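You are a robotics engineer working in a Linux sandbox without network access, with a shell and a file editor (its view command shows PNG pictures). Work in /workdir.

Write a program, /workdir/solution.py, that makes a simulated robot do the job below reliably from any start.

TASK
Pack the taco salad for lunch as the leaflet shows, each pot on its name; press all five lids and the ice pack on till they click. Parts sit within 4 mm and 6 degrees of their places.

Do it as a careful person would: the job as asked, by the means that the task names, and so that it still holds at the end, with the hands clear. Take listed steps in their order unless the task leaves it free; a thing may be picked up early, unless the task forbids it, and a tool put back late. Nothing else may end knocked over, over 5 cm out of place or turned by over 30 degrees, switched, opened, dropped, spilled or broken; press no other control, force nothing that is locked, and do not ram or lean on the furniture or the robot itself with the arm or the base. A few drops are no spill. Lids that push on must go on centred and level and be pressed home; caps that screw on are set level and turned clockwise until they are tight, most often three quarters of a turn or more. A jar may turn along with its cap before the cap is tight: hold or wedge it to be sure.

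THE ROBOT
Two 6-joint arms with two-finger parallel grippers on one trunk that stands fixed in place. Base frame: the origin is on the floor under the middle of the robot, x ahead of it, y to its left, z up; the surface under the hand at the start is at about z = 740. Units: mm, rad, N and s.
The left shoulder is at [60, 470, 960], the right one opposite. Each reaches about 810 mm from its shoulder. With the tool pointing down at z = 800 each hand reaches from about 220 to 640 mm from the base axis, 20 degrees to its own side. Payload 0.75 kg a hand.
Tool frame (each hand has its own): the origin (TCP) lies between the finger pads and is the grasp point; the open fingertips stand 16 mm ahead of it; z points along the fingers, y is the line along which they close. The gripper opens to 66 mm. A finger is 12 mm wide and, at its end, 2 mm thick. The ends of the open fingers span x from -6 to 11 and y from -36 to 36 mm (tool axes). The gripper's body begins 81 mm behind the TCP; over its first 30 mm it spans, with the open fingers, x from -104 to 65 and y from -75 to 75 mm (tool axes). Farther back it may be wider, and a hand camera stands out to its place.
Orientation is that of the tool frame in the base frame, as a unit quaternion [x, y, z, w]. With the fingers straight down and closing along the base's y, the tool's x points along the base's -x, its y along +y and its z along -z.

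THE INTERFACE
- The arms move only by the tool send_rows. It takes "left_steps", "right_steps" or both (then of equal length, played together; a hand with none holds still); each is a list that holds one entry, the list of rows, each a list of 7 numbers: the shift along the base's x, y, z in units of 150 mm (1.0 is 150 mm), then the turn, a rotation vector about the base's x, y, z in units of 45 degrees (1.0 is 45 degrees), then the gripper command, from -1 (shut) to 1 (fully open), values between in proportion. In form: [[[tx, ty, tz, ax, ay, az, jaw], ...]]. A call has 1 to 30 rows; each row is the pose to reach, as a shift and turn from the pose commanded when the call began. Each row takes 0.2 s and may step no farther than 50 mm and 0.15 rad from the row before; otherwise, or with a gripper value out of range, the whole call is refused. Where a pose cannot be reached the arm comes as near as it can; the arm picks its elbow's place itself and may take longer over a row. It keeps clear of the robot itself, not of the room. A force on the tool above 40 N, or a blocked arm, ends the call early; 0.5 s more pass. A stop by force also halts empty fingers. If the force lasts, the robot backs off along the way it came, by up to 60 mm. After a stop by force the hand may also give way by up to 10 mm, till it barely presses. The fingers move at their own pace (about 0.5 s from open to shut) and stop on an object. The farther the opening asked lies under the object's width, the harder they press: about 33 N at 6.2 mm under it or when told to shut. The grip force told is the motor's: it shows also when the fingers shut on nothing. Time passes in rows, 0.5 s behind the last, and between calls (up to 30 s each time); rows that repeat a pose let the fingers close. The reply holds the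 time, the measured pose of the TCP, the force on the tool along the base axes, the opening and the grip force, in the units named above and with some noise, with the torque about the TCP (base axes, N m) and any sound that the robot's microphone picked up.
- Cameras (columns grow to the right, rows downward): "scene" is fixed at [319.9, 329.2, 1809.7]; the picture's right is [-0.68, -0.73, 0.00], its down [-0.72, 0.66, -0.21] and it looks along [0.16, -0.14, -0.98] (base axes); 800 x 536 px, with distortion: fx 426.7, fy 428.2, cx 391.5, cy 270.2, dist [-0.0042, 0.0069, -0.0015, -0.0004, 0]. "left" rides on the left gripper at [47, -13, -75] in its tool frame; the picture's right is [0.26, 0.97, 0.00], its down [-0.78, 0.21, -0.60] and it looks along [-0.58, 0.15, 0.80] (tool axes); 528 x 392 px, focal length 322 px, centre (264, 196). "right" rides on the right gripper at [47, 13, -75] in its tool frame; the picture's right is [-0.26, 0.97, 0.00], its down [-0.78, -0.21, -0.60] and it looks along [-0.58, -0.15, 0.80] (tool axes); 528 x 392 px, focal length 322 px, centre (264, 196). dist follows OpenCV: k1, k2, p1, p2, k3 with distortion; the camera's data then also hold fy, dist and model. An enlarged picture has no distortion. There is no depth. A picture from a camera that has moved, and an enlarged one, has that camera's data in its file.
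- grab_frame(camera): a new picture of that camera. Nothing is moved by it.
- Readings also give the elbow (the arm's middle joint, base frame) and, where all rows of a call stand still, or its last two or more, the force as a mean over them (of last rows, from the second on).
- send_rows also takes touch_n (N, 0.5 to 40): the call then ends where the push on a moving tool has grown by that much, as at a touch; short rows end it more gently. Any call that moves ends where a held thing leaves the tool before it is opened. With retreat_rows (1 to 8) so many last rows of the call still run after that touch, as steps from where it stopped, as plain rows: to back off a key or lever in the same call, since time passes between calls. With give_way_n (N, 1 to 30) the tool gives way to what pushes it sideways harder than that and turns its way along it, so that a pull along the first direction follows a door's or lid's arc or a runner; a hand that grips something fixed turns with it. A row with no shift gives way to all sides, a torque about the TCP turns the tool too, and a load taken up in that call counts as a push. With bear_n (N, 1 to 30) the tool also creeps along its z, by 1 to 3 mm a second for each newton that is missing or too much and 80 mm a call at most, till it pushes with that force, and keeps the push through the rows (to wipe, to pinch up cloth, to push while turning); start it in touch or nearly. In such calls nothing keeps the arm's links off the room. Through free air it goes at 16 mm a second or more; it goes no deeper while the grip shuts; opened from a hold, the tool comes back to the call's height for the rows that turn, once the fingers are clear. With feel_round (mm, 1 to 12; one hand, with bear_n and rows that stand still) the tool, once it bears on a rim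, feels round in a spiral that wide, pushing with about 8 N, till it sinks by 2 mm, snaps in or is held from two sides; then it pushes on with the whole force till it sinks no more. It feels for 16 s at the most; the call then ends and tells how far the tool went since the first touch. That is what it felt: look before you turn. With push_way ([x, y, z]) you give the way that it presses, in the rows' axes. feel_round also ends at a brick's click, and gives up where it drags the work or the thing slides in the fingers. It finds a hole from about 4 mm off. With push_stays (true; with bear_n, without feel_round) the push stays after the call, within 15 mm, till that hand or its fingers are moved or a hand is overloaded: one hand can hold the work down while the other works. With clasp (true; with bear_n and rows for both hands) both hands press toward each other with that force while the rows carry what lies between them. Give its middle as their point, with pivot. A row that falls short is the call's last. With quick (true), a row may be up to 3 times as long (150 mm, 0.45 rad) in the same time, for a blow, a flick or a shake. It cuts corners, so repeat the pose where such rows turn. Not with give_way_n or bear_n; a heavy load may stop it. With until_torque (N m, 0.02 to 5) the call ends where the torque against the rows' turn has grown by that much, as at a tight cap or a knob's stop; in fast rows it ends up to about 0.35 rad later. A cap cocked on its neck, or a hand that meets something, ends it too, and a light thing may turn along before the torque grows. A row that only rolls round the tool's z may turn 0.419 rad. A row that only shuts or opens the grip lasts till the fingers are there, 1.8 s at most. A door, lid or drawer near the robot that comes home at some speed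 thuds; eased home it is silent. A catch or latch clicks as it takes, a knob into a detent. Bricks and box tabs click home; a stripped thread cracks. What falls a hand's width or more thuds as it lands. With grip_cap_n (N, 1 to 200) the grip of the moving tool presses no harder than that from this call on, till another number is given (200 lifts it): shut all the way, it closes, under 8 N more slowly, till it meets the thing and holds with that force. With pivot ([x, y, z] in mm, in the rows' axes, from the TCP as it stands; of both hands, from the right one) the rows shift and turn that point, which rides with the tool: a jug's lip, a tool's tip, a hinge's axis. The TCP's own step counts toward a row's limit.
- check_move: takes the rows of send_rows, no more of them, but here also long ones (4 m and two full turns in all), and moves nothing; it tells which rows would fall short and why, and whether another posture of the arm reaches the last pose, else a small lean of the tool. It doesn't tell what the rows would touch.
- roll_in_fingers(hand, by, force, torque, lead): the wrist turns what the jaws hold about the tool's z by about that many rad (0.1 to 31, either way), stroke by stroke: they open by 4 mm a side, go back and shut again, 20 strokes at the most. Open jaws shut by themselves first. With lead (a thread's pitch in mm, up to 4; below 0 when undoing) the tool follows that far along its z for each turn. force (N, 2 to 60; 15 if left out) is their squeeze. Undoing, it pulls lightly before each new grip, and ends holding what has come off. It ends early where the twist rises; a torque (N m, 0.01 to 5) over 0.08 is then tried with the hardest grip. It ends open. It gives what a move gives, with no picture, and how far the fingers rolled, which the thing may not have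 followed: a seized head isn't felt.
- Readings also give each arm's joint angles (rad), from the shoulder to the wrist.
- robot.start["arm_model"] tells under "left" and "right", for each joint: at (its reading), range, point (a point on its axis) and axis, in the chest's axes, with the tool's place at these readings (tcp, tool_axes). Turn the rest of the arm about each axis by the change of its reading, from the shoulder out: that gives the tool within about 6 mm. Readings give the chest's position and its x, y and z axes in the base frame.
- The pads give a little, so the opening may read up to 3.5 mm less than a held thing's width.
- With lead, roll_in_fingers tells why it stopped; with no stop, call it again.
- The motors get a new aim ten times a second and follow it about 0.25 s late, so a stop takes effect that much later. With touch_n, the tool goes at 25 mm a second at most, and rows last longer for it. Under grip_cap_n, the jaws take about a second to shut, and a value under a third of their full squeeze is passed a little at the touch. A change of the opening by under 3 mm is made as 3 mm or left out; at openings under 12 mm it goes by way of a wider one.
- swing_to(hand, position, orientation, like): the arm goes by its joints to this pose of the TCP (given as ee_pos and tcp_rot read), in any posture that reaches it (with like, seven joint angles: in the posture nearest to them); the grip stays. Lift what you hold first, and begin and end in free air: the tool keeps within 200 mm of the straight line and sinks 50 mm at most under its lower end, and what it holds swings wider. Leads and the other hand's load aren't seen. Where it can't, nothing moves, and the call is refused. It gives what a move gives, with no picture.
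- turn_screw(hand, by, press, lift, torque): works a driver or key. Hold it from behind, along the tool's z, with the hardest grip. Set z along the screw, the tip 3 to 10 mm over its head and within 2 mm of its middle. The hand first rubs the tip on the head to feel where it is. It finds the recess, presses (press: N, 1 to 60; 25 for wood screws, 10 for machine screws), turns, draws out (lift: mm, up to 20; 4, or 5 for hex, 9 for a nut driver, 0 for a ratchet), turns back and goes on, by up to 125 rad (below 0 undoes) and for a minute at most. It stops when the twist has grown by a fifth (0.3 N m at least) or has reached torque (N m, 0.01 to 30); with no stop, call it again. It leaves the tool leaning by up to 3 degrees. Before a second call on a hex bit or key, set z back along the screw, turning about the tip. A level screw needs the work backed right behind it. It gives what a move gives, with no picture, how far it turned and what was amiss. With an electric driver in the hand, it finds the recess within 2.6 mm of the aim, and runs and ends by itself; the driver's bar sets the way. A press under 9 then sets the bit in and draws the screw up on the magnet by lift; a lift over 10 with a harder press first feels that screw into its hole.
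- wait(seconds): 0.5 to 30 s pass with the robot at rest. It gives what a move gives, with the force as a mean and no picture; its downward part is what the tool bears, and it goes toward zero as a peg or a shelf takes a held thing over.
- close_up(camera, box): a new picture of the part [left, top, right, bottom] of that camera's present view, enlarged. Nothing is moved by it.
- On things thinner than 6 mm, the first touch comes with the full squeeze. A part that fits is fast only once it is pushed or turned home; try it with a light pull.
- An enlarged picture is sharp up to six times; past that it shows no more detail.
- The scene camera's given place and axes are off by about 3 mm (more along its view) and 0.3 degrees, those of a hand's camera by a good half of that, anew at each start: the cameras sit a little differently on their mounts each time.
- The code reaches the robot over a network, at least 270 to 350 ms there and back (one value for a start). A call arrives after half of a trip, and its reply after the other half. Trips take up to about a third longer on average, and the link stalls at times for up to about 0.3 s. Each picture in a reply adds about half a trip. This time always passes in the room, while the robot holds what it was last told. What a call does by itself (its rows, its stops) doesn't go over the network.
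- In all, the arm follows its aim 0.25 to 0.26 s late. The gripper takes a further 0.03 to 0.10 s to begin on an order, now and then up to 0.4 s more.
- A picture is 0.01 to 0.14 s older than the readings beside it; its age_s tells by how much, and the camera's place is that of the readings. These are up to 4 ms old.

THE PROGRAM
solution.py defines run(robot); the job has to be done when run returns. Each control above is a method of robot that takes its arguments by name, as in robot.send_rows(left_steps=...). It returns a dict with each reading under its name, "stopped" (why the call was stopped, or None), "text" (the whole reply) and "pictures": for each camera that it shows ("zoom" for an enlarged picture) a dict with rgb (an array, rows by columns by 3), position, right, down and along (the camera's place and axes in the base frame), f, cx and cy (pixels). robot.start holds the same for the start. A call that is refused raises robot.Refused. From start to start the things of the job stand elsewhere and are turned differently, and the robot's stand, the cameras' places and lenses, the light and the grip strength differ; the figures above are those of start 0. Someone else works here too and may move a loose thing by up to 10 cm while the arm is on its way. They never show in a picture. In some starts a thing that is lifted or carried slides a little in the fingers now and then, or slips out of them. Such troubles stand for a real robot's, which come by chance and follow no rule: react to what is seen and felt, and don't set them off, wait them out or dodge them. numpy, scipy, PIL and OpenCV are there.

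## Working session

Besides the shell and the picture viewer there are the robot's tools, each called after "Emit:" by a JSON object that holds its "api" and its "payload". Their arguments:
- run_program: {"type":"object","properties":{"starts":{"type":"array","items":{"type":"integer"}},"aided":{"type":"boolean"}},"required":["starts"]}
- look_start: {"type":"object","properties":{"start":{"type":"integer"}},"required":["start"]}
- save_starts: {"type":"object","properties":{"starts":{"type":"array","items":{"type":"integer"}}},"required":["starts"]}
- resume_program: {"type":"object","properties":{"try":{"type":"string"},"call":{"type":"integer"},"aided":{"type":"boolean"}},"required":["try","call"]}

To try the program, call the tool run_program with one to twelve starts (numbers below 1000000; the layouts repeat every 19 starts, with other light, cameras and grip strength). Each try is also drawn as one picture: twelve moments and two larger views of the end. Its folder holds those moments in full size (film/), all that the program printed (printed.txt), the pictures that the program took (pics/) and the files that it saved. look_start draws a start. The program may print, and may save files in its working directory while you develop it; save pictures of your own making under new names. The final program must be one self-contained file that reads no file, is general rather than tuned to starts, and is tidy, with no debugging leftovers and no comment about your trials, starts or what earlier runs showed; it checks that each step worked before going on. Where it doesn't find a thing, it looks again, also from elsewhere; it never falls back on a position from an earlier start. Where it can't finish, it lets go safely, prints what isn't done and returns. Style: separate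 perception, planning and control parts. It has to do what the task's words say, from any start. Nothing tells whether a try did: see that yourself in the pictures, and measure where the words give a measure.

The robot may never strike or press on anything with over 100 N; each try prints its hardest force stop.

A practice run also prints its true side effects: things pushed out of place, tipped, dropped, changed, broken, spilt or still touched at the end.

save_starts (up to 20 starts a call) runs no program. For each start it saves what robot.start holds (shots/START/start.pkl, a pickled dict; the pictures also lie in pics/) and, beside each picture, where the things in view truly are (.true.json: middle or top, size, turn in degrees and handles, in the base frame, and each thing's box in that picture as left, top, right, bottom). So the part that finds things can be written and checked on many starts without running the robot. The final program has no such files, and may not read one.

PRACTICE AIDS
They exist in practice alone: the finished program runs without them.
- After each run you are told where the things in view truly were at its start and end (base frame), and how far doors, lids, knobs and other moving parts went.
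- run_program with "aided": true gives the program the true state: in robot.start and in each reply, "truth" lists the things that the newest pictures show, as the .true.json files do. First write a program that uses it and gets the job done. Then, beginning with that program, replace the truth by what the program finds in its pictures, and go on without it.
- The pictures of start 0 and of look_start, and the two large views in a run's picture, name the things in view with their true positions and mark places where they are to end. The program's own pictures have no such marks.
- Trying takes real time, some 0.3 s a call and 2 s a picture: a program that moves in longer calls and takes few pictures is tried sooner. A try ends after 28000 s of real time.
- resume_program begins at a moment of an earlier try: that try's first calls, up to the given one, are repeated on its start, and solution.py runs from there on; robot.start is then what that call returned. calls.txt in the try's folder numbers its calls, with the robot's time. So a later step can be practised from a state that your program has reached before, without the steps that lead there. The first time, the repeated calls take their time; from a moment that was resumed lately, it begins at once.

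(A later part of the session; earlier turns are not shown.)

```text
  #668 l low z 782.7 err [ 2.  -2.6  8.7 -0.6 -0.4  0.1] F [ 2.3 -2.2  6.9]
  #669 l push 6 off [ 0.9 -1.2 14.9 -0.2  0.   0.4] F [ 3.6 -4.3  9.4]
  #670 l low z 782.3 err [ 1.4 -2.8  8.5 -0.5 -0.3 -0. ] F [-5.1  6.3  8.2]
  #671 l push 6 off [ 0.6 -1.4 14.9 -0.3  0.1  0.2] F [ 5.1 -6.7 10.4]
  #672 l low z 782.5 err [ 1.4 -2.9  8.6 -0.7 -0.4 -0.2] F [ 2.2 -2.2  7.3]
  #673 l push 6 off [ 0.9 -1.6 15.2 -0.4  0.   0.1] F [ 5.1 -6.1  9.9]
  #674 l low z 782.9 err [ 1.6 -2.8  8.9 -0.7 -0.5  0. ] F [-0.2  0.4  6.5]
  #675 l push 6 off [ 1.  -1.1 15.3 -0.2 -0.2  0.4] F [ 3.9 -4.9  9.4]
  #676 l low z 783.2 err [ 1.8 -2.3  9.1 -0.9 -0.6  0.2] F [ 5.9 -7.   8. ]
  #677 l push 6 off [-0.2 -0.4 15.4  0.   0.2  0.2] F [-2.   2.5  7.2]
  #678 l low z 782.7 err [ 1.  -2.2  8.6 -0.4 -0.4  0.1] F [-3.5  4.9  6.8]
  #679 l push 6 off [ 0.2 -0.4 14.5  0.1  0.2  0.4] F [ 0.6 -0.8  9. ]
  #680 l low z 782.9 err [ 1.7 -2.6  9.2 -0.6 -0.5  0.4] F [-0.7  2.3  6.5]
  #681 l push 6 off [ 0.1 -0.9 14.8 -0.   0.1  0.1] F [ 3.1 -4.2  9.5]
  #682 l low z 782.6 err [ 1.1 -2.8  8.8 -0.7 -0.5  0. ] F [-3.   2.5  6.9]
  #683 l push 6 off [-0.  -1.  15.4 -0.  -0.1  0.2] F [ 1.3 -1.6  8.1]
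Trouble: the fingers came down on something by the pot lid
Not packed: tub lid, pot lid, pot lid, pot lid, pot lid, ice pack, fork
END calls 689 sim 1445.6 real 1350 cpu 65 troubles 7

start 23: the program ran to its end; ended at 1319 s after 642 calls; force stops 0; side effects: none; picture: runs/019_start23/film.png
truly, at the start (base frame, mm): salad tub middle [478.0, 60.0, 785.0], turned -88.0 degrees; pot holder middle [561.0, 335.0, 759.0], turned 70.0 degrees; mince pot middle [307.0, 193.0, 768.0], turned 93.0 degrees; bean pot middle [291.0, 339.0, 768.0], turned 154.0 degrees; tomato pot middle [369.0, 328.0, 768.0], turned -118.0 degrees; cheese pot middle [391.0, 225.0, 768.0], turned 94.0 degrees; travel fork middle [304.0, -152.0, 752.0], turned 120.0 degrees; pot lid middle [394.0, -93.0, 753.0], turned 90.0 degrees; pot lid middle [399.0, -175.0, 753.0], turned -179.0 degrees; pot lid middle [411.0, -263.0, 753.0], turned -93.0 degrees; pot lid middle [407.0, -335.0, 753.0], turned -93.0 degrees; tub lid middle [565.0, -195.0, 751.0], turned -90.0 degrees; ice pack middle [324.0, -302.0, 758.0], turned -93.0 degrees; prep board middle [368.0, -225.0, 743.0], turned -93.0 degrees; prep board middle [360.0, 300.0, 743.0], turned -90.0 degrees
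truly, at the end (base frame, mm): salad tub middle [324.0, 47.0, 785.0], turned -87.0 degrees; pot holder middle [324.0, 47.0, 793.0], turned -87.0 degrees; mince pot middle [363.0, 104.0, 798.0], turned -159.0 degrees; bean pot middle [370.0, -4.0, 798.0], turned -171.0 degrees; tomato pot middle [280.0, 99.0, 798.0], turned -53.0 degrees; cheese pot middle [285.0, -10.0, 798.0], turned 8.0 degrees; travel fork middle [325.0, 46.0, 809.0], turned -87.0 degrees; pot lid middle [363.0, 104.0, 816.0], turned 1.0 degrees; pot lid middle [280.0, 99.0, 816.0], turned -116.0 degrees; pot lid middle [370.0, -4.0, 816.0], turned -122.0 degrees; pot lid middle [285.0, -10.0, 816.0], turned -25.0 degrees; tub lid middle [324.0, 47.0, 833.0], turned -87.0 degrees; ice pack middle [324.0, 47.0, 845.0], turned -87.0 degrees; prep board middle [360.0, 300.0, 743.0], turned -90.0 degrees; prep board middle [369.0, -225.0, 743.0], turned -94.0 degrees
F [ 0.1  0.8  4.1]
  #606 r push 6 off [ 0.1 -0.2  4.5  0.2  0.   0. ] F [ 1.6  2.2  6.1]
  #607 r low z 862.3 err [ 0.3  0.1  3.1  0.3 -0.1 -0.1] F [-2.2 -3.2  0.3]
  #608 r push 6 off [ 0.4  0.   3.1  0.2  0.   0. ] F [-2.1 -3.9  7.7]
   #609 see ice pack(held) True *53/53 [ 0.  -0.8  0.7 -0.  -0.2 -0. ] -> [322.9 46.9 837.7 y93 t0.1]
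  #609 MISFIT insert ice pack side 0.4 height 0.4 turn 0.2
  #610 r push 0 off [-0.1  0.1  0.  -0.  -0.   0. ] F [ 0.3  0.3  6. ]
STEP #613 t 1263 inspect ice pack
   #615 see tub lid True *98/98 [-0.5 -0.5  0.5 -0.1 -0.1 -0. ] -> [322.2 46.7 820.4 y93 t0.2]
   #615 see ice pack True *84/84 [-0.6 -1.   1.7  0.5  0.2  0.1] -> [322.0 46.1 838.5 y93 t0.5]
  #615 MISFIT inspect ice pack side 0.6 height 1.4 turn 0.6
STEP #615 t 1266 press ice pack
   #617 see ice pack True *84/84 [-0.3 -0.8  1.7  0.2  0.  -0.1] -> [322.0 46.2 837.6 y93 t0.1]
   #619 see ice pack True *56/56 [ 0.4 -0.3  1.4  0.1  0.  -0. ] -> [322.3 46.1 837.9 y93 t0.1]
  #620 r shut -> 0.0
  #621 r set z 880.6 err [-0.4 -1.6 -1.7 -0.4  0.1  0.1] F [-1.3 -2.  -1.6]
  #622 r set z 883.7 err [ 0.7  1.1  1.4  0.3 -0.1  0.1] F [ 3.4  6.9  0.9]
  #623 r set z 883.9 err [ 0.1  0.3  1.6  0.1 -0.1  0.1] F [-0.7 -2.3 -1.4]
  #624 r low z 879.7 err [ 0.2 -0.1 -0.6 -0.1  0.1  0.1] F [-1.1 -3.5 -1.3]
  #625 r low z 877.5 err [ 0.9  0.5  1.   0.2 -0.2  0. ] F [ 3.5  4.9 -0.4]
  #626 r low z 876.9 err [ 1.   0.7  1.5  0.2 -0.  -0. ] F [ 1.6  4.1  5. ]
  #627 r push 6 off [ 0.6 -0.   2.6  0.2 -0.  -0. ] F [  3.2   6.   11.7]
  #628 r low z 876.2 err [ 0.6 -0.1  2.9  0.2 -0.  -0. ] F [-0.1  0.1  0.9]
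  #629 r push 6 off [ 0.8  0.1  2.6  0.3 -0.1 -0. ] F [-1.4 -2.5  7.3]
  #630 r push 8 off [ 0.8  0.1 -1.5  0.1  0.  -0. ] F [-1.6 -3.2  8.9]
  #631 r push 13 off [ 0.8  0.1 -1.8  0.1  0.  -0. ] F [-1.2 -2.1 14.4]
  #632 r push 17 off [ 0.9 -0.1 -2.7  0.1  0.  -0. ] F [  2.3   4.4  18.6]
  #633 r push 21 off [ 0.5  0.2 -4.8 -0.1  0.2 -0. ] F [  0.6   0.4  17.7]
   #634 TEXT heard: snap
  #634 r push 25 off [ 0.9  0.3 -6.   0.1  0.2 -0. ] F [  1.7   2.7  20.7]
  #635 r push 1 off [ 0.7  0.3 -6.   0.1  0.   0.1] F [-0.7 -1.4  6.2]
STEP #637 t 1306 inspect ice pack
   #639 see tub lid True *98/98 [-0.2 -0.5 -0.2 -0.2 -0.1  0. ] -> [322.2 46.2 820.5 y93 t0.2]
   #639 see ice pack True *42/42 [ 0.3  0.6  0.5  0.1 -0.1  0.1] -> [322.4 46.3 832.0 y93 t0.1]
  #639 MISFIT inspect ice pack side 0.2 height -5.6 turn 0.1
The lunch is packed.
END calls 642 sim 1318.4 real 1198 cpu 51 troubles 0

start 26: the program ran to its end; ended at 1304 s after 614 calls; force stops 0; side effects: none; picture: runs/019_start26/film.png
truly, at the start (base frame, mm): salad tub middle [494.0, -9.0, 785.0], turned -90.0 degrees; pot holder middle [577.0, 316.0, 759.0], turned -18.0 degrees; mince pot middle [334.0, 168.0, 768.0], turned -76.0 degrees; bean pot middle [304.0, 279.0, 768.0], turned -92.0 degrees; tomato pot middle [384.0, 277.0, 768.0], turned -92.0 degrees; cheese pot middle [407.0, 198.0, 768.0], turned 6.0 degrees; travel fork middle [319.0, -222.0, 752.0], turned -91.0 degrees; pot lid middle [400.0, -155.0, 753.0], turned -179.0 degrees; pot lid middle [403.0, -254.0, 753.0], turned -91.0 degrees; pot lid middle [403.0, -364.0, 753.0], turned 81.0 degrees; pot lid middle [511.0, -394.0, 746.0], turned 169.0 degrees; tub lid middle [556.0, -244.0, 751.0], turned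 -90.0 degrees; ice pack middle [306.0, -387.0, 758.0], turned -59.0 degrees; prep board middle [358.0, -289.0, 743.0], turned -91.0 degrees; prep board middle [342.0, 228.0, 743.0], turned -92.0 degrees
truly, at the end (base frame, mm): salad tub middle [336.0, -4.0, 785.0], turned -89.0 degrees; pot holder middle [338.0, -4.0, 793.0], turned -89.0 degrees; mince pot middle [380.0, 51.0, 798.0], turned -2.0 degrees; bean pot middle [380.0, -58.0, 798.0], turned -106.0 degrees; tomato pot middle [296.0, 50.0, 798.0], turned -31.0 degrees; cheese pot middle [297.0, -61.0, 798.0], turned -97.0 degrees; travel fork middle [338.0, -6.0, 809.0], turned -90.0 degrees; pot lid middle [380.0, 51.0, 816.0], turned 88.0 degrees; pot lid middle [296.0, 50.0, 816.0], turned -11.0 degrees; pot lid middle [380.0, -58.0, 816.0], turned 100.0 degrees; pot lid middle [297.0, -61.0, 816.0], turned -62.0 degrees; tub lid middle [336.0, -4.0, 833.0], turned -89.0 degrees; ice pack middle [336.0, -4.0, 845.0], turned 91.0 degrees; prep board middle [358.0, -289.0, 743.0], turned -91.0 degrees; prep board middle [342.0, 228.0, 743.0], turned -92.0 degrees
id True *29/30 [ 0.3  0.  -0.3  0.1  0.   0. ] -> [339.9 -4.1 821.0 y91 t0.1]
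  #579 r set z 869.8 err [-0.5 -0.1 -0.1 -0.1  0.1  0.1] F [-0.4 -0.1  0. ]
  #580 r low z 866.1 err [ 0.1  0.3  1.3  0.2 -0.2  0.1] F [-1.3 -1.8  0.6]
  #581 r low z 865.8 err [ 0.3  0.7  2.8  0.3 -0.2  0.1] F [-1.3 -1.6  2. ]
  #582 r push 6 off [ 0.2  0.5  5.2  0.2 -0.1  0.1] F [-0.1 -0.9  5.9]
   #583 see ice pack(held) True *53/53 [-0.1 -0.8  0.8 -0.1  0.1  0. ] -> [340.1 -3.7 840.6 y-89 t0.2]
  #583 MISFIT insert ice pack side 0.4 height 2.5 turn 0.2
  #584 r push 0 off [ 0.   0.1 -0.2 -0.   0.  -0. ] F [-2.4 -3.4  2.6]
STEP #587 t 1249 inspect ice pack
   #589 see tub lid True *103/103 [-0.4 -0.4  0.8  0.2  0.2  0. ] -> [339.6 -4.4 821.1 y91 t0.1]
   #589 see ice pack True *84/84 [-0.7 -2.   2.3  0.2  0.2 -0. ] -> [339.5 -5.4 841.5 y-89 t0.4]
  #589 MISFIT inspect ice pack side 0.9 height 3.4 turn 0.4
STEP #589 t 1253 press ice pack
   #591 see ice pack True *84/84 [-0.3 -0.6  4.   0.2  0.1 -0.1] -> [339.7 -4.5 838.7 y-89 t0.1]
   #593 see ice pack True *67/67 [-0.3 -0.1  2.6 -0.2  0.1  0. ] -> [339.8 -4.5 839.1 y-89 t0.2]
  #594 r shut -> 0.0
  #595 r set z 883.0 err [ 0.3  0.2  0.3  0.1 -0.1  0. ] F [ 0.8  2.7  0.3]
  #596 r low z 881.7 err [-0.1  0.6  1.8  0.1 -0.  -0. ] F [ 0.5  2.2 -0.1]
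  #597 r low z 878.7 err [ 0.4  0.3  1.  -0.   0.  -0. ] F [-2.3 -3.7 -0.2]
  #598 r low z 878.2 err [ 0.8  0.7  2.   0.2 -0.1  0.1] F [-0.4  0.9  0.5]
  #599 r push 6 off [ 0.1  0.8  3.1  0.1 -0.   0.1] F [ 0.1  0.8  6.3]
  #600 r low z 876.7 err [ 0.1  1.   3.   0.1 -0.   0.1] F [-0.8 -1.2  3.1]
  #601 r push 6 off [ 0.1  0.8  2.   0.2  0.   0.1] F [  2.8   5.   12.3]
  #602 r low z 875.7 err [ 0.1  1.   2.   0.2  0.   0.1] F [-1.8 -2.3  2. ]
  #603 r push 6 off [ 0.1  0.9  2.   0.2  0.   0.1] F [-0.9 -1.1  8.8]
  #604 r push 8 off [ 0.1  0.9 -2.   0.2  0.   0.1] F [  0.4   0.8  12.1]
  #605 r push 13 off [-0.   0.9 -2.3  0.2  0.   0.1] F [  0.6   2.1  14.6]
   #606 TEXT heard: snap
  #606 r push 17 off [-0.4  0.9 -6.1  0.2  0.   0.1] F [  2.6   4.2  14.9]
  #607 r push 1 off [-0.1  0.8 -6.3  0.1 -0.   0.1] F [-0.9 -1.5  5.6]
STEP #609 t 1292 inspect ice pack
   #611 see tub lid True *100/100 [-0.1 -0.1  0.1  0.2  0.1  0.1] -> [339.8 -4.4 821.4 y91 t0.2]
   #611 see ice pack True *42/42 [ 0.6  0.5  0.6  0.2 -0.2  0.3] -> [340.2 -4.3 832.9 y-89 t0.2]
  #611 MISFIT inspect ice pack side 0.3 height -5.5 turn 0.3
The lunch is packed.
END calls 614 sim 1303.7 real 1147 cpu 51 troubles 0

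start 27: the program ran to its end; ended at 1783 s after 835 calls; force stops 0; side effects: none; picture: runs/019_start27/film.png
truly, at the start (base frame, mm): salad tub middle [574.0, 69.0, 785.0], turned 173.0 degrees; pot holder middle [606.0, 300.0, 759.0], turned -90.0 degrees; mince pot middle [370.0, 250.0, 768.0], turned -90.0 degrees; bean pot middle [381.0, 313.0, 768.0], turned -80.0 degrees; tomato pot middle [458.0, 312.0, 768.0], turned -141.0 degrees; cheese pot middle [478.0, 200.0, 768.0], turned -2.0 degrees; travel fork middle [368.0, -116.0, 752.0], turned 94.0 degrees; pot lid middle [446.0, -110.0, 753.0], turned -88.0 degrees; pot lid middle [449.0, -182.0, 753.0], turned -88.0 degrees; pot lid middle [452.0, -254.0, 753.0], turned -88.0 degrees; pot lid middle [455.0, -326.0, 753.0], turned -88.0 degrees; tub lid middle [619.0, -164.0, 751.0], turned -92.0 degrees; ice pack middle [369.0, -301.0, 758.0], turned -88.0 degrees; prep board middle [410.0, 300.0, 743.0], turned -90.0 degrees; prep board middle [405.0, -220.0, 743.0], turned -88.0 degrees
truly, at the end (base frame, mm): salad tub middle [420.0, 28.0, 785.0], turned -177.0 degrees; pot holder middle [420.0, 27.0, 793.0], turned 3.0 degrees; mince pot middle [362.0, 65.0, 798.0], turned -102.0 degrees; bean pot middle [471.0, 72.0, 798.0], turned 16.0 degrees; tomato pot middle [368.0, -19.0, 798.0], turned 103.0 degrees; cheese pot middle [478.0, -12.0, 798.0], turned 10.0 degrees; travel fork middle [419.0, 27.0, 809.0], turned 4.0 degrees; pot lid middle [471.0, 72.0, 816.0], turned 12.0 degrees; pot lid middle [362.0, 65.0, 816.0], turned -67.0 degrees; pot lid middle [478.0, -12.0, 816.0], turned 33.0 degrees; pot lid middle [368.0, -19.0, 816.0], turned -1.0 degrees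; tub lid middle [420.0, 28.0, 833.0], turned -176.0 degrees; ice pack middle [420.0, 28.0, 846.0], turned -176.0 degrees; prep board middle [409.0, 305.0, 743.0], turned -89.0 degrees; prep board middle [405.0, -220.0, 743.0], turned -88.0 degrees
ow z 867.4 err [ 0.4  0.6  3.1  0.2 -0.1  0.3] F [-3.3 -6.   0.1]
  #799 r push 6 off [ 0.7  0.4  4.2  0.  -0.1  0. ] F [-2.6 -4.5  7. ]
  #800 r low z 864.4 err [ 1.3  1.2  3.2  0.5 -0.2  0.1] F [-2.2 -3.1  1.2]
  #801 r push 6 off [ 1.4  0.9  3.1  0.5 -0.3 -0. ] F [  0.6   1.4  10.5]
   #802 see ice pack(held) True 52/57 *54/56 54/56 [-1.5 -0.2  0.5  0.6 -0.4  0.2] -> [422.8 28.7 837.8 y5 t1.3]
  #802 MISFIT insert ice pack side 1.2 height 0.9 turn 1.1
  #803 r push 0 off [ 0.   0.2 -0.2 -0.  -0.   0.1] F [-2.6 -3.1  5.9]
STEP #807 t 1725 inspect ice pack
   #809 see tub lid True *94/151 100/130 [ 0.6  6.4  0.6 -0.  -0.1 -0.5] -> [422.5 30.8 820.3 y5 t0.2]
   #809 see ice pack True *84/84 [-0.2 -3.7  1.8  0.1  1.2  0.2] -> [423.0 29.2 838.2 y5 t1.0]
  #809 MISFIT inspect ice pack side 1.1 height 1.1 turn 1.0
STEP #809 t 1729 press ice pack
   #811 see ice pack True *84/84 [-0.9 -1.6  1.   0.2  0.1 -0.4] -> [422.5 29.2 837.5 y5 t0.2]
   #813 see ice pack True *53/53 [-1.4 -1.3  1.7  0.1 -0.1  0.1] -> [422.0 28.6 837.8 y5 t0.3]
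  #814 r shut -> 0.0
  #815 r set z 885.1 err [ 0.8  0.9  1.8  0.2 -0.  -0.2] F [ 3.2  5.5 -0.7]
  #816 r set z 882.6 err [ 0.2 -1.2 -0.6 -0.2  0.  -0.2] F [-2.5 -2.2 -1.8]
  #817 r set z 884.6 err [ 1.2  0.4  1.3  0.1 -0.3 -0.1] F [ 1.9  2.8  1.3]
  #818 r set z 883.9 err [-0.4  0.2  0.7 -0.   0.2  0.4] F [-1.  -1.1 -0.9]
  #819 r low z 881.3 err [ 0.5 -0.9  0.6 -0.1 -0.1  0. ] F [-1.9 -3.7 -1.5]
  #820 r low z 878.0 err [ 0.9  0.7  0.2  0.2 -0.  -0.2] F [ 2.5  2.3  0.9]
  #821 r low z 877.7 err [ 0.9  0.8  3.4  0.3 -0.1 -0.2] F [-3.6 -3.7 -1.2]
  #822 r push 6 off [ 1.2  0.8  3.3  0.4 -0.2 -0.2] F [-0.7 -0.8  7.9]
  #823 r push 8 off [ 1.2  0.8 -0.7  0.3 -0.2 -0.2] F [-0.   0.2  9. ]
  #824 r push 13 off [ 1.2  0.4 -1.2  0.3 -0.1 -0.2] F [  1.8   1.9  14. ]
  #825 r push 17 off [ 1.2  0.  -1.6 -0.1 -0.  -0.3] F [-1.7 -2.1 16.7]
  #826 r push 21 off [ 1.5  0.1 -2.2  0.   0.  -0.3] F [  2.1   1.8  19.8]
   #827 TEXT heard: snap
  #827 r push 25 off [ 1.3 -0.8 -4.5  0.   0.  -0.3] F [  3.9   4.8  20.3]
  #828 r push 1 off [ 1.  -0.1 -4.9  0.   0.  -0.1] F [ 1.4  2.1  8.9]
STEP #830 t 1770 inspect ice pack
   #832 see tub lid True *109/141 109/141 [ 1.6  0.1  0.2 -0.1  0.2 -0.2] -> [423.0 29.1 820.5 y4 t0.2]
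   #832 see ice pack True *48/48 [ 1.4  1.5 -0.   0.3  0.2  0.4] -> [424.2 29.9 831.9 y5 t0.2]
  #832 MISFIT inspect ice pack side 1.1 height -5.6 turn 0.5
The lunch is packed.
END calls 835 sim 1783.2 real 1625 cpu 96 troubles 2

start 28: the program ran to its end; ended at 1523 s after 715 calls; force stops 0; side effects: none; picture: runs/019_start28/film.png
truly, at the start (base frame, mm): salad tub middle [537.0, 193.0, 785.0], turned 172.0 degrees; pot holder middle [570.0, 410.0, 759.0], turned -99.0 degrees; mince pot middle [302.0, 424.0, 768.0], turned -129.0 degrees; bean pot middle [320.0, 500.0, 768.0], turned -90.0 degrees; tomato pot middle [408.0, 498.0, 768.0], turned 86.0 degrees; cheese pot middle [390.0, 367.0, 768.0], turned 85.0 degrees; travel fork middle [281.0, 8.0, 752.0], turned 65.0 degrees; pot lid middle [401.0, 43.0, 753.0], turned -90.0 degrees; pot lid middle [401.0, -29.0, 753.0], turned -90.0 degrees; pot lid middle [402.0, -101.0, 753.0], turned -90.0 degrees; pot lid middle [402.0, -173.0, 753.0], turned -90.0 degrees; tub lid middle [560.0, -153.0, 751.0], turned -80.0 degrees; ice pack middle [317.0, -146.0, 758.0], turned -90.0 degrees; prep board middle [360.0, 450.0, 743.0], turned -90.0 degrees; prep board middle [356.0, -66.0, 743.0], turned -90.0 degrees
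truly, at the end (base frame, mm): salad tub middle [352.0, 178.0, 785.0], turned -175.0 degrees; pot holder middle [351.0, 178.0, 793.0], turned -175.0 degrees; tomato pot middle [400.0, 225.0, 798.0], turned 119.0 degrees; cheese pot middle [291.0, 214.0, 798.0], turned -12.0 degrees; tub lid middle [352.0, 179.0, 833.0], turned 6.0 degrees; ice pack middle [352.0, 179.0, 845.0], turned 5.0 degrees; prep board middle [360.0, 450.0, 743.0], turned -90.0 degrees
l set z 876.4 err [-0.2  0.2  0.4  0.1  0.1 -0.2] F [ 1.3 -0.5 -0.6]
  #681 l low z 874.2 err [ 0.  -0.6  1.3 -0.4 -0.1  0. ] F [-0.8 -0.3 -0.6]
  #682 l low z 872.4 err [-0.1 -0.9  2.3 -0.4 -0.3  0.2] F [-0.1 -0.9  3.5]
  #683 l low z 872.3 err [-0.1 -0.9  3.1 -0.5 -0.3  0. ] F [-2.3  2.8  2.9]
  #684 l push 6 off [-0.1 -0.7  6.3 -0.5 -0.3  0. ] F [ 0.8 -0.5  4.9]
   #685 see ice pack(held) True *56/57 [ 0.3  0.1  0.3  0.   0.4 -0.1] -> [351.2 178.3 841.3 y-175 t0.4]
  #685 MISFIT insert ice pack side 1.0 height 3.5 turn 0.5
  #686 l push 0 off [-0.1 -0.1 -0.1 -0.   0.  -0. ] F [ 1.  -1.1  4.1]
STEP #689 t 1471 inspect ice pack
   #691 see tub lid True 94/155 *135/147 [-0.  -0.7  0.6  0.1  0.1  0.4] -> [351.1 178.5 821.0 y-174 t0.1]
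   #691 see ice pack True *84/84 [-1.4  2.2  3.1 -0.3  1.3 -0.7] -> [350.5 178.9 842.6 y-175 t1.1]
  #691 MISFIT inspect ice pack side 0.7 height 5.0 turn 1.3
STEP #691 t 1476 press ice pack
   #693 see ice pack True *84/84 [-0.   0.4  4.5  0.   0.1  0.2] -> [351.6 178.5 838.7 y-175 t0.2]
   #695 see ice pack True *63/63 [-1.3  0.4  3.7  0.1 -0.1  0.1] -> [351.2 178.6 839.4 y-175 t0.2]
  #696 l shut -> 0.0
  #697 l set z 884.8 err [ 0.2 -0.3  1.8 -0.1 -0.2 -0.2] F [ 0.7 -0.5  1.1]
  #698 l low z 882.7 err [ 0.4 -0.5  1.5 -0.1 -0.2 -0.1] F [-0.1  0.1  0.8]
  #699 l low z 882.2 err [ 0.4 -0.8  2.4 -0.3 -0.2 -0.2] F [ 1.4 -1.6  0.1]
  #700 l push 6 off [-0.9  0.6  6.1  0.2  0.2 -0.4] F [ 0.4 -0.7  1.5]
  #701 l low z 878.8 err [-0.   0.3  1.8 -0.1 -0.   0.1] F [-1.   1.6  0.5]
  #702 l low z 878.6 err [ 0.5 -0.6  2.2 -0.3 -0.2 -0.1] F [-0.1  0.6  1.5]
  #703 l push 6 off [ 0.5 -0.1  4.5 -0.1 -0.2 -0.2] F [ 0.6 -0.4  4.6]
  #704 l push 8 off [ 0.4  0.1  0.5 -0.1 -0.2 -0.2] F [ 2.  -1.7  7.2]
  #705 l push 13 off [ 0.7  0.7 -1.2  0.1  0.  -0.1] F [ 1.8 -1.1  8.4]
  #706 l push 17 off [ 1.3  1.2 -2.7 -0.1 -0.2 -0.2] F [ 3.4 -2.  15.3]
  #707 l push 21 off [ 1.1  1.3 -3.3 -0.1 -0.3 -0.1] F [ 1.9 -1.1 20.6]
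   #708 TEXT heard: snap
  #708 l push 25 off [ 0.2  0.2 -6.9  0.1  0.  -0.1] F [ 2.1 -1.9 18.2]
  #709 l push 1 off [-0.  -0.  -7.  -0.   0.1 -0.1] F [-0.1  0.6  7.4]
STEP #711 t 1513 inspect ice pack
   #713 see tub lid True *141/148 [ 0.2  0.5 -0.5  0.   0.1  0. ] -> [351.5 178.8 821.4 y-174 t0.1]
   #713 see ice pack True *42/42 [ 0.7 -0.6  0.7  0.2 -0.  -0. ] -> [351.8 178.5 833.0 y-175 t0.3]
  #713 MISFIT inspect ice pack side 0.3 height -5.4 turn 0.6
The lunch is packed.
END calls 715 sim 1522.7 real 1364 cpu 114 troubles 1

start 29: the program ran to its end; ended at 1371 s after 639 calls; force stops 0; side effects: none; picture: runs/019_start29/film.png
truly, at the start (base frame, mm): salad tub middle [543.0, 34.0, 785.0], turned -4.0 degrees; pot holder middle [558.0, 294.0, 759.0], turned -96.0 degrees; mince pot middle [313.0, 241.0, 768.0], turned -95.0 degrees; bean pot middle [322.0, 340.0, 768.0], turned -95.0 degrees; tomato pot middle [394.0, 326.0, 768.0], turned -141.0 degrees; cheese pot middle [410.0, 249.0, 768.0], turned 90.0 degrees; travel fork middle [299.0, -121.0, 752.0], turned 97.0 degrees; pot lid middle [415.0, -117.0, 753.0], turned -90.0 degrees; pot lid middle [415.0, -189.0, 753.0], turned -90.0 degrees; pot lid middle [415.0, -261.0, 753.0], turned -90.0 degrees; pot lid middle [415.0, -333.0, 753.0], turned -90.0 degrees; tub lid middle [565.0, -180.0, 751.0], turned -94.0 degrees; ice pack middle [330.0, -305.0, 758.0], turned -90.0 degrees; prep board middle [370.0, -225.0, 743.0], turned -90.0 degrees; prep board middle [357.0, 287.0, 743.0], turned -95.0 degrees
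truly, at the end (base frame, mm): salad tub middle [378.0, 42.0, 785.0], turned -5.0 degrees; pot holder middle [379.0, 41.0, 793.0], turned -5.0 degrees; bean pot middle [436.0, 77.0, 798.0], turned 1.0 degrees; tomato pot middle [321.0, 4.0, 798.0], turned 120.0 degrees; cheese pot middle [430.0, -6.0, 798.0], turned 55.0 degrees; travel fork middle [379.0, 41.0, 809.0], turned -6.0 degrees; pot lid middle [327.0, 87.0, 816.0], turned -17.0 degrees; pot lid middle [436.0, 77.0, 816.0], turned 22.0 degrees; pot lid middle [321.0, 4.0, 816.0], turned 10.0 degrees; pot lid middle [430.0, -6.0, 816.0], turned 11.0 degrees; tub lid middle [378.0, 42.0, 833.0], turned 175.0 degrees; ice pack middle [378.0, 42.0, 845.0], turned 175.0 degrees; prep board middle [357.0, 287.0, 743.0], turned -95.0 degrees; prep board middle [370.0, -224.0, 743.0], turned -90.0 degrees
3 r set z 871.5 err [-0.2  0.9  0.8  0.3 -0.1  0. ] F [ 2.9  6.2 -1.2]
  #604 r set z 869.0 err [-0.6 -0.2 -1.7 -0.   0.1  0.1] F [ 3.2  4.8 -0.5]
  #605 r low z 866.3 err [-0.6  0.   1.4  0.1 -0.   0.1] F [ 1.3  5.   4.7]
  #606 r low z 865.3 err [-0.3  0.2  1.7 -0.  -0.   0.1] F [ 1.6  5.1  5.8]
  #607 r push 6 off [-0.5  0.3  2.9  0.1 -0.2  0.2] F [-0.2  0.4  9.2]
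  #608 r low z 863.6 err [-0.2  0.8  2.9  0.1 -0.   0.1] F [-2.7 -4.4  1.4]
  #609 r push 6 off [-0.3  0.8  2.7 -0.  -0.2  0.1] F [ 0.1 -0.2 10.1]
   #610 see ice pack(held) True *56/57 [-1.6  0.3  0.8  0.1  0.3 -0.1] -> [377.5 42.6 837.6 y-5 t0.1]
  #610 MISFIT insert ice pack side 1.0 height -0.1 turn 0.1
  #611 r push 0 off [ 0.1  0.2  0.  -0.1  0.  -0. ] F [-1.  -1.5  6.2]
STEP #614 t 1319 inspect ice pack
   #616 see tub lid True *126/153 126/153 [-0.6  0.6  0.2 -0.1 -0.2  0.3] -> [377.7 42.2 820.6 y-5 t0.1]
   #616 see ice pack True *84/84 [ 0.1 -2.   2.   1.2  1.3  0.2] -> [377.4 41.9 838.4 y-4 t1.1]
  #616 MISFIT inspect ice pack side 0.4 height 1.2 turn 1.1
STEP #616 t 1324 press ice pack
   #618 see ice pack True *83/83 [-0.2 -0.4  1.3  0.2  0.1 -0.2] -> [377.5 41.8 837.9 y-5 t0.1]
   #620 see ice pack True *56/56 [-1.4 -0.5  2.  -0.   0.1 -0. ] -> [377.0 41.6 838.3 y-5 t0.1]
  #621 r shut -> 0.0
  #622 r set z 881.6 err [ 1.  -0.5 -1.7 -0.2  0.  -0.1] F [-1.7 -4.2 -0.2]
  #623 r set z 882.3 err [ 1.  -0.2 -1.  -0.  -0.  -0. ] F [ 2.9  3.4 -1. ]
  #624 r set z 882.9 err [ 0.3 -0.5 -0.4 -0.  -0.  -0. ] F [ 1.7  1.4  0. ]
  #625 r low z 878.1 err [-0.6 -1.4 -1.9 -0.4  0.2 -0. ] F [-2.2 -4.7 -1.6]
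  #626 r low z 877.9 err [ 0.7  0.9  3.6  0.2 -0.1 -0.1] F [-4.3 -8.4 -0.2]
  #627 r push 6 off [ 0.8  1.1  3.3  0.3 -0.3  0. ] F [  2.3   4.   12.2]
  #628 r push 8 off [ 0.7  0.9 -0.8  0.3 -0.3  0. ] F [-0.1  0.3 11. ]
  #629 r push 13 off [ 0.6  0.7 -1.2  0.  -0.3 -0.1] F [-2.4 -3.8 15.2]
  #630 r push 17 off [ 0.5  0.3 -1.7 -0.1 -0.1 -0.2] F [-1.1 -1.9 18.2]
   #631 TEXT heard: snap
  #631 r push 21 off [ 0.5 -0.1 -5.6 -0.3  0.2 -0. ] F [  1.3   2.5  19.3]
  #632 r push 1 off [ 0.6  0.1 -5.4 -0.4  0.1 -0. ] F [-4.6 -7.4  6.7]
STEP #634 t 1359 inspect ice pack
   #636 see tub lid True *140/154 140/154 [ 0.1 -0.2 -0.6 -0.1 -0.2  0. ] -> [377.3 41.8 820.8 y-5 t0.1]
   #636 see ice pack True *51/51 [ 0.6  0.2  0.8  0.1  0.  -0.2] -> [377.6 41.7 832.3 y-5 t0.1]
  #636 MISFIT inspect ice pack side 0.2 height -5.6 turn 0.2
The lunch is packed.
END calls 639 sim 1370.9 real 1247 cpu 66 troubles 0

start 31: the program ran to its end; ended at 1383 s after 665 calls; force stops 0; side effects: none; picture: runs/019_start31/film.png
truly, at the start (base frame, mm): salad tub middle [577.0, 45.0, 785.0], turned -14.0 degrees; pot holder middle [614.0, 266.0, 759.0], turned -85.0 degrees; mince pot middle [341.0, 268.0, 768.0], turned 47.0 degrees; bean pot middle [370.0, 350.0, 768.0], turned -90.0 degrees; tomato pot middle [484.0, 352.0, 768.0], turned 3.0 degrees; cheese pot middle [454.0, 213.0, 768.0], turned 160.0 degrees; travel fork middle [342.0, -92.0, 752.0], turned 80.0 degrees; pot lid middle [458.0, -122.0, 753.0], turned -90.0 degrees; pot lid middle [458.0, -194.0, 753.0], turned -90.0 degrees; pot lid middle [458.0, -266.0, 753.0], turned -90.0 degrees; pot lid middle [481.0, -344.0, 753.0], turned -48.0 degrees; tub lid middle [632.0, -301.0, 751.0],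 turned 82.0 degrees; ice pack middle [372.0, -348.0, 758.0], turned -73.0 degrees; prep board middle [413.0, -230.0, 743.0], turned -90.0 degrees; prep board middle [410.0, 300.0, 743.0], turned -90.0 degrees
truly, at the end (base frame, mm): salad tub middle [464.0, 42.0, 785.0], turned 21.0 degrees; pot holder middle [465.0, 42.0, 793.0], turned -159.0 degrees; mince pot middle [531.0, 24.0, 798.0], turned 13.0 degrees; bean pot middle [428.0, -18.0, 798.0], turned 166.0 degrees; tomato pot middle [500.0, 100.0, 798.0], turned -20.0 degrees; travel fork middle [462.0, 40.0, 809.0], turned -159.0 degrees; pot lid middle [500.0, 100.0, 816.0], turned 172.0 degrees; pot lid middle [399.0, 62.0, 816.0], turned -59.0 degrees; pot lid middle [531.0, 24.0, 816.0], turned -23.0 degrees; pot lid middle [428.0, -18.0, 816.0], turned -50.0 degrees; tub lid middle [464.0, 42.0, 833.0], turned 21.0 degrees; ice pack middle [370.0, -349.0, 758.0], turned -74.0 degrees; prep board middle [410.0, 300.0, 743.0], turned -90.0 degrees; prep board middle [413.0, -230.0, 743.0], turned -90.0 degrees
ake_stock
    self.survey()
    ~~~~~~~~~~~^^
  File "solution.py", line 2032, in survey
    missing = world.find_all(view, missing)
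  File "solution.py", line 1113, in find_all
    missing = [part for part in missing if part.local is None or not self.measure(view, self.landmark(part))]
                                                                     ~~~~~~~~~~~~^^^^^^^^^^^^^^^^^^^^^^^^^^^
  File "solution.py", line 2175, in <lambda>
    f = getattr(cls, name); setattr(cls, name, lambda self, *a, **k: show(f, self, *a, **k))
                                                                     ~~~~^^^^^^^^^^^^^^^^^^
  File "solution.py", line 2190, in _
    LAST.clear(); USED.clear(); NAME[0] = part.name; p0 = part.pose; r = f(s, picture, part)
                                                                         ~^^^^^^^^^^^^^^^^^^
  File "solution.py", line 1073, in measure
    self.absorb(picture, part, best.fit)
    ~~~~~~~~~~~^^^^^^^^^^^^^^^^^^^^^^^^^
  File "solution.py", line 2175, in <lambda>
    f = getattr(cls, name); setattr(cls, name, lambda self, *a, **k: show(f, self, *a, **k))
                                                                     ~~~~^^^^^^^^^^^^^^^^^^
  File "solution.py", line 2181, in _
    USED.append(fit); LOG['events'].append(('see', picture.tag, ident(picture.carrier), getattr(picture, 'state', None), picture.pose, ident(part), part.pose, fit.pose, fit.information, fit.pull, fit.found, fit.sought)); f(s, picture, part, fit)
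                                                                                                                                                                                                                             ~^^^^^^^^^^^^^^^^^^^^^^^
  File "solution.py", line 1044, in absorb
    self.filter.update(self.slopes(picture, part, fit.pose[:3, 3]), fit.information, fit.evidence(part.pose), noise)
    ~~~~~~~~~~~~~~~~~~^^^^^^^^^^^^^^^^^^^^^^^^^^^^^^^^^^^^^^^^^^^^^^^^^^^^^^^^^^^^^^^^^^^^^^^^^^^^^^^^^^^^^^^^^^^^^^
  File "solution.py", line 764, in update
    frame.correct(gain[slot] @ evidence)
    ~~~~~~~~~~~~~^^^^^^^^^^^^^^^^^^^^^^^
  File "solution.py", line 669, in correct
    self.local = self.local @ pose_of(step[:3], turn(step[3:]))
                 ~~~~~~~~~~~^~~~~~~~~~~~~~~~~~~~~~~~~~~~~~~~~~~
ValueError: matmul: Input operand 0 does not have enough dimensions (has 0, gufunc core with signature (n?,k),(k,m?)->(n?,m?) requires 1)
END calls 665 sim 1380.3 real 1196 cpu 79 troubles 1

start 33: the program ran to its end; ended at 419 s after 188 calls; force stops 0; side effects: lunch tomato on the floor; picture: runs/019_start33/film.png
truly, at the start (base frame, mm): salad tub middle [529.0, 55.0, 785.0], turned 24.0 degrees; pot holder middle [600.0, 295.0, 759.0], turned -90.0 degrees; mince pot middle [344.0, 228.0, 768.0], turned -44.0 degrees; bean pot middle [350.0, 331.0, 768.0], turned -130.0 degrees; tomato pot middle [453.0, 355.0, 768.0], turned -87.0 degrees; cheese pot middle [429.0, 270.0, 768.0], turned 15.0 degrees; travel fork middle [373.0, -164.0, 752.0], turned -90.0 degrees; pot lid middle [458.0, -122.0, 753.0], turned -90.0 degrees; pot lid middle [458.0, -194.0, 753.0], turned -90.0 degrees; pot lid middle [458.0, -266.0, 753.0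], turned -90.0 degrees; pot lid middle [458.0, -338.0, 753.0], turned -90.0 degrees; tub lid middle [643.0, -307.0, 751.0], turned -58.0 degrees; ice pack middle [326.0, -309.0, 758.0], turned -105.0 degrees; prep board middle [413.0, -230.0, 743.0], turned -90.0 degrees; prep board middle [415.0, 303.0, 743.0], turned -87.0 degrees
truly, at the end (base frame, mm): salad tub middle [394.0, 17.0, 785.0], turned 0.0 degrees; pot holder middle [395.0, 16.0, 793.0], turned 1.0 degrees; mince pot middle [340.0, 57.0, 798.0], turned -117.0 degrees; bean pot middle [450.0, 58.0, 798.0], turned -38.0 degrees; tomato pot middle [427.0, 1293.0, 21.0], turned -158.0 degrees; cheese pot middle [429.0, 270.0, 768.0], turned 15.0 degrees; travel fork middle [373.0, -164.0, 752.0], turned -90.0 degrees; pot lid middle [458.0, -122.0, 753.0], turned -90.0 degrees; pot lid middle [458.0, -194.0, 753.0], turned -90.0 degrees; pot lid middle [458.0, -266.0, 753.0], turned -90.0 degrees; pot lid middle [458.0, -338.0, 753.0], turned -90.0 degrees; tub lid middle [643.0, -307.0, 751.0], turned -58.0 degrees; ice pack middle [326.0, -309.0, 758.0], turned -105.0 degrees; prep board middle [415.0, 303.0, 743.0], turned -88.0 degrees; prep board middle [413.0, -230.0, 743.0], turned -90.0 degrees
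 take_stock
    self.survey()
    ~~~~~~~~~~~^^
  File "solution.py", line 2032, in survey
    missing = world.find_all(view, missing)
  File "solution.py", line 1113, in find_all
    missing = [part for part in missing if part.local is None or not self.measure(view, self.landmark(part))]
                                                                     ~~~~~~~~~~~~^^^^^^^^^^^^^^^^^^^^^^^^^^^
  File "solution.py", line 2175, in <lambda>
    f = getattr(cls, name); setattr(cls, name, lambda self, *a, **k: show(f, self, *a, **k))
                                                                     ~~~~^^^^^^^^^^^^^^^^^^
  File "solution.py", line 2190, in _
    LAST.clear(); USED.clear(); NAME[0] = part.name; p0 = part.pose; r = f(s, picture, part)
                                                                         ~^^^^^^^^^^^^^^^^^^
  File "solution.py", line 1073, in measure
    self.absorb(picture, part, best.fit)
    ~~~~~~~~~~~^^^^^^^^^^^^^^^^^^^^^^^^^
  File "solution.py", line 2175, in <lambda>
    f = getattr(cls, name); setattr(cls, name, lambda self, *a, **k: show(f, self, *a, **k))
                                                                     ~~~~^^^^^^^^^^^^^^^^^^
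  File "solution.py", line 2181, in _
    USED.append(fit); LOG['events'].append(('see', picture.tag, ident(picture.carrier), getattr(picture, 'state', None), picture.pose, ident(part), part.pose, fit.pose, fit.information, fit.pull, fit.found, fit.sought)); f(s, picture, part, fit)
                                                                                                                                                                                                                             ~^^^^^^^^^^^^^^^^^^^^^^^
  File "solution.py", line 1044, in absorb
    self.filter.update(self.slopes(picture, part, fit.pose[:3, 3]), fit.information, fit.evidence(part.pose), noise)
    ~~~~~~~~~~~~~~~~~~^^^^^^^^^^^^^^^^^^^^^^^^^^^^^^^^^^^^^^^^^^^^^^^^^^^^^^^^^^^^^^^^^^^^^^^^^^^^^^^^^^^^^^^^^^^^^^
  File "solution.py", line 764, in update
    frame.correct(gain[slot] @ evidence)
    ~~~~~~~~~~~~~^^^^^^^^^^^^^^^^^^^^^^^
  File "solution.py", line 669, in correct
    self.local = self.local @ pose_of(step[:3], turn(step[3:]))
                 ~~~~~~~~~~~^~~~~~~~~~~~~~~~~~~~~~~~~~~~~~~~~~~
ValueError: matmul: Input operand 0 does not have enough dimensions (has 0, gufunc core with signature (n?,k),(k,m?)->(n?,m?) requires 1)
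END calls 188 sim 415.7 real 352 cpu 21 troubles 1

start 35: the program ran to its end; ended at 1298 s after 610 calls; force stops 0; side effects: none; picture: runs/019_start35/film.png
truly, at the start (base frame, mm): salad tub middle [470.0, 52.0, 785.0], turned -89.0 degrees; pot holder middle [554.0, 284.0, 759.0], turned -88.0 degrees; mince pot middle [273.0, 201.0, 766.0], turned 22.0 degrees; bean pot middle [281.0, 337.0, 768.0], turned -16.0 degrees; tomato pot middle [354.0, 331.0, 768.0], turned -69.0 degrees; cheese pot middle [421.0, 216.0, 768.0], turned -130.0 degrees; travel fork middle [312.0, -163.0, 752.0], turned -86.0 degrees; pot lid middle [395.0, -116.0, 753.0], turned -87.0 degrees; pot lid middle [399.0, -188.0, 753.0], turned -87.0 degrees; pot lid middle [403.0, -260.0, 753.0], turned -87.0 degrees; pot lid middle [416.0, -335.0, 753.0], turned -66.0 degrees; tub lid middle [562.0, -204.0, 751.0], turned -93.0 degrees; ice pack middle [321.0, -309.0, 758.0], turned -87.0 degrees; prep board middle [356.0, -227.0, 743.0], turned -87.0 degrees; prep board middle [360.0, 300.0, 743.0], turned -90.0 degrees
truly, at the end (base frame, mm): salad tub middle [315.0, 37.0, 785.0], turned -89.0 degrees; pot holder middle [316.0, 38.0, 793.0], turned -89.0 degrees; mince pot middle [356.0, 94.0, 798.0], turned -126.0 degrees; bean pot middle [358.0, -16.0, 798.0], turned -62.0 degrees; tomato pot middle [272.0, 92.0, 798.0], turned -10.0 degrees; cheese pot middle [275.0, -18.0, 798.0], turned 115.0 degrees; travel fork middle [315.0, 37.0, 809.0], turned -89.0 degrees; pot lid middle [356.0, 94.0, 816.0], turned -85.0 degrees; pot lid middle [272.0, 92.0, 816.0], turned -171.0 degrees; pot lid middle [358.0, -16.0, 816.0], turned -9.0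 degrees; pot lid middle [275.0, -18.0, 816.0], turned 61.0 degrees; tub lid middle [315.0, 37.0, 833.0], turned -88.0 degrees; ice pack middle [315.0, 37.0, 845.0], turned -89.0 degrees; prep board middle [360.0, 300.0, 743.0], turned -90.0 degrees; prep board middle [356.0, -225.0, 743.0], turned -86.0 degrees
.7 -0.9]
  #574 r low z 865.8 err [ 0.3  0.   1.9 -0.   0.1  0. ] F [ 0.2  1.1  3.4]
  #575 r low z 865.5 err [ 0.3  0.2  2.3  0.  -0.  -0.1] F [-2.3 -4.7 -2.2]
  #576 r push 6 off [ 0.2 -0.2  3.4  0.  -0.  -0.1] F [ 0.8  1.1  6.2]
  #577 r low z 863.8 err [ 0.2  0.1  3.2 -0.   0.1 -0.1] F [-3.3 -6.3 -1.3]
  #578 r push 6 off [ 0.3  0.2  2.7  0.  -0.  -0.1] F [ 0.9  1.1  9.1]
   #579 see ice pack(held) True *54/55 [-0.  -1.3  1.2 -0.5 -0.3  0. ] -> [315.3 36.5 837.0 y92 t0.2]
  #579 MISFIT insert ice pack side 0.3 height 0.1 turn 0.2
  #580 r push 0 off [-0.1  0.1 -0.1 -0.   0.  -0. ] F [-1.9 -3.9  3. ]
STEP #583 t 1244 inspect ice pack
   #585 see tub lid True *102/103 [-0.2 -1.1  1.1 -0.  -0.1  0. ] -> [314.8 35.7 820.1 y92 t0.0]
   #585 see ice pack True *84/84 [-0.1 -0.6  1.6  1.2  0.3  0.2] -> [315.1 35.5 837.9 y92 t0.8]
  #585 MISFIT inspect ice pack side 0.3 height 1.1 turn 0.8
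STEP #585 t 1248 press ice pack
   #587 see ice pack True *84/84 [-0.8 -0.3  1.4  0.2  0.  -0.1] -> [314.8 35.6 837.3 y92 t0.1]
   #589 see ice pack True *59/60 [ 0.  -0.3  1.4 -0.2  0.   0. ] -> [314.9 35.5 837.5 y92 t0.0]
  #590 r shut -> 0.0
  #591 r set z 883.3 err [-1.6 -0.3  1.4 -0.1  0.2 -0.1] F [-2.9 -4.5 -1.2]
  #592 r set z 881.0 err [-0.7  0.9 -1.   0.1  0.  -0. ] F [-0.2 -0.2 -0.4]
  #593 r set z 883.6 err [-0.5  0.5  1.6  0.2 -0.2 -0. ] F [ 1.3  2.3 -0.2]
  #594 r set z 884.2 err [-0.5  0.9  2.3  0.2 -0.  -0. ] F [-2.4 -5.6 -0.8]
  #595 r low z 881.1 err [-0.5  0.3  0.7 -0.  -0.  -0. ] F [-2.8 -6.  -0.7]
  #596 r low z 877.3 err [-0.4  1.3 -1.1  0.1  0.   0.1] F [ 1.1  5.2  0.7]
  #597 r low z 877.1 err [-0.5 -0.1  2.   0.1 -0.   0.2] F [-0.7 -0.7 -1.7]
  #598 r push 6 off [-0.6 -0.2  3.7  0.1 -0.   0.2] F [  0.7   1.1  10.8]
  #599 r push 8 off [-0.5 -0.2 -0.3 -0.  -0.1  0.1] F [-0.8 -2.1  9.8]
  #600 r push 13 off [-0.5 -0.6 -1.1 -0.1  0.   0.2] F [  0.3   0.9  15.7]
  #601 r push 17 off [-0.9 -0.8 -1.7 -0.1  0.   0.2] F [-0.7 -1.6 17.5]
   #602 TEXT heard: snap
  #602 r push 21 off [-0.5 -0.1 -5.1 -0.3  0.2  0.2] F [  1.5   2.8  17.9]
  #603 r push 1 off [-0.6  0.2 -5.3 -0.2  0.3  0.2] F [-0.5 -0.2  7.7]
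STEP #605 t 1286 inspect ice pack
   #607 see tub lid True *103/103 [ 0.3  0.4  0.6  0.1 -0.1  0.1] -> [314.8 36.0 820.2 y92 t0.0]
   #607 see ice pack True *42/42 [ 0.3  0.8  0.7  0.3 -0.2 -0.1] -> [315.2 36.4 831.8 y92 t0.3]
  #607 MISFIT inspect ice pack side 0.5 height -5.4 turn 0.3
The lunch is packed.
END calls 610 sim 1298.1 real 1172 cpu 60 troubles 0

start 37: the program ran to its end; ended at 1729 s after 826 calls; force stops 0; side effects: none; picture: runs/019_start37/film.png
truly, at the start (base frame, mm): salad tub middle [604.0, 149.0, 785.0], turned -89.0 degrees; pot holder middle [678.0, 405.0, 759.0], turned -90.0 degrees; mince pot middle [409.0, 344.0, 768.0], turned -152.0 degrees; bean pot middle [451.0, 416.0, 768.0], turned -172.0 degrees; tomato pot middle [530.0, 440.0, 768.0], turned -102.0 degrees; cheese pot middle [543.0, 338.0, 768.0], turned 81.0 degrees; travel fork middle [438.0, 28.0, 751.0], turned 93.0 degrees; pot lid middle [509.0, -23.0, 753.0], turned -89.0 degrees; pot lid middle [510.0, -95.0, 753.0], turned -89.0 degrees; pot lid middle [511.0, -167.0, 753.0], turned -89.0 degrees; pot lid middle [512.0, -239.0, 753.0], turned -89.0 degrees; tub lid middle [658.0, -107.0, 751.0], turned -89.0 degrees; ice pack middle [404.0, -155.0, 758.0], turned -32.0 degrees; prep board middle [465.0, -132.0, 743.0], turned -89.0 degrees; prep board middle [481.0, 400.0, 743.0], turned -102.0 degrees
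truly, at the end (base frame, mm): salad tub middle [529.0, 164.0, 785.0], turned -76.0 degrees; tub lid middle [529.0, 164.0, 833.0], turned -75.0 degrees; ice pack middle [529.0, 164.0, 845.0], turned 104.0 degrees; prep board middle [481.0, 400.0, 743.0], turned -102.0 degrees
2] -> [528.5 159.4 848.9 y-76 t0.2]
   #792 see tub lid True *30/30 [-0.  -0.1  0.2 -0.   0.1  0.1] -> [529.5 159.7 820.9 y104 t0.1]
  #793 l set z 869.0 err [-0.4  1.1 -1.1  0.   0.1  0.1] F [ 0.9 -0.5 -1.8]
  #794 l set z 869.2 err [-0.2  1.  -0.9  0.2  0.3 -0. ] F [-4.4  3.1 -2.1]
  #795 l set z 867.4 err [-0.6  0.4 -2.7  0.2  0.  -0.1] F [-1.6  1.7 -4.2]
  #796 l set z 868.3 err [-0.7  0.4 -1.8  0.2  0.2 -0.1] F [-2.8  2.8 -2.7]
  #797 l low z 864.1 err [-0.8  0.1 -0.1  0.  -0.  -0.1] F [ 1.4 -0.5  0.4]
  #798 l low z 864.0 err [-0.6  0.1  3.9 -0.  -0.1 -0.1] F [ 0.5  0.7  4.2]
  #799 l push 6 off [-0.6  0.1  3.8 -0.  -0.1 -0.1] F [-0.6  0.8  8.5]
   #800 see ice pack(held) True *56/56 [-0.   0.3  0.4  0.3 -0.1  0.2] -> [529.0 159.9 838.9 y-76 t0.1]
  #800 MISFIT insert ice pack side 0.5 height 0.9 turn 0.2
  #801 l push 0 off [-0.1  0.   0.  -0.  -0.  -0. ] F [ 0.1 -0.1  5.9]
STEP #804 t 1685 inspect ice pack
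   #806 see tub lid True *93/152 93/152 [ 3.9  2.2  0.6 -0.   0.   0.2] -> [531.4 160.8 820.9 y104 t0.1]
   #806 see ice pack True *84/84 [-3.2  0.1  3.6  0.9 -0.3  0.3] -> [528.5 160.8 840.5 y-76 t0.7]
  #806 MISFIT inspect ice pack side 2.4 height 2.8 turn 0.9
STEP #806 t 1689 press ice pack
   #808 see ice pack True *84/84 [-3.2 -0.   3.2  0.2 -0.1 -0.1] -> [529.0 160.6 838.3 y-76 t0.0]
   #810 see ice pack True *55/61 55/61 [-0.6 -0.6  2.3 -0.1 -0.  -0.2] -> [528.8 160.3 838.6 y-76 t0.1]
  #811 l shut -> 0.0
  #812 l set z 883.1 err [-0.4  0.2  0.1  0.   0.  -0.1] F [ 4.  -2.8  1.5]
  #813 l low z 878.3 err [-1.2  0.6 -1.8  0.1  0.3  0. ] F [-1.1  1.2  0.2]
  #814 l low z 878.5 err [-0.6 -0.2  2.3 -0.1  0.1  0. ] F [-1.7  2.  -0.5]
  #815 l push 6 off [-0.3 -0.5  4.  -0.2 -0.1  0. ] F [ 1.8 -1.3  9.9]
  #816 l push 8 off [-0.1 -0.5 -0.2 -0.1 -0.   0. ] F [ 1.6 -1.5 10.3]
  #817 l push 13 off [-0.6 -0.4 -1.1  0.   0.2 -0.1] F [-2.   0.9 13. ]
  #818 l push 17 off [-1.4 -0.6 -2.  -0.1  0.1 -0.1] F [ 2.6 -1.6 18.2]
   #819 TEXT heard: snap
  #819 l push 21 off [-0.9 -0.4 -5.6  0.1  0.4 -0.1] F [-1.9  0.8 18.6]
  #820 l push 1 off [-0.9 -0.3 -5.5  0.   0.2 -0.1] F [ 1.8 -1.5 10.8]
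STEP #822 t 1718 inspect ice pack
   #824 see tub lid True *91/151 90/151 [ 3.4  2.3 -0.3  0.1  0.1  0.2] -> [530.9 161.2 821.2 y104 t0.1]
   #824 see ice pack True *49/49 [-2.5 -0.6  1.6 -0.7 -0.3 -0.5] -> [528.9 160.7 832.5 y-76 t0.4]
  #824 MISFIT inspect ice pack side 1.2 height -5.6 turn 0.4
The lunch is packed.
END calls 826 sim 1728.4 real 1480 cpu 71 troubles 1
```

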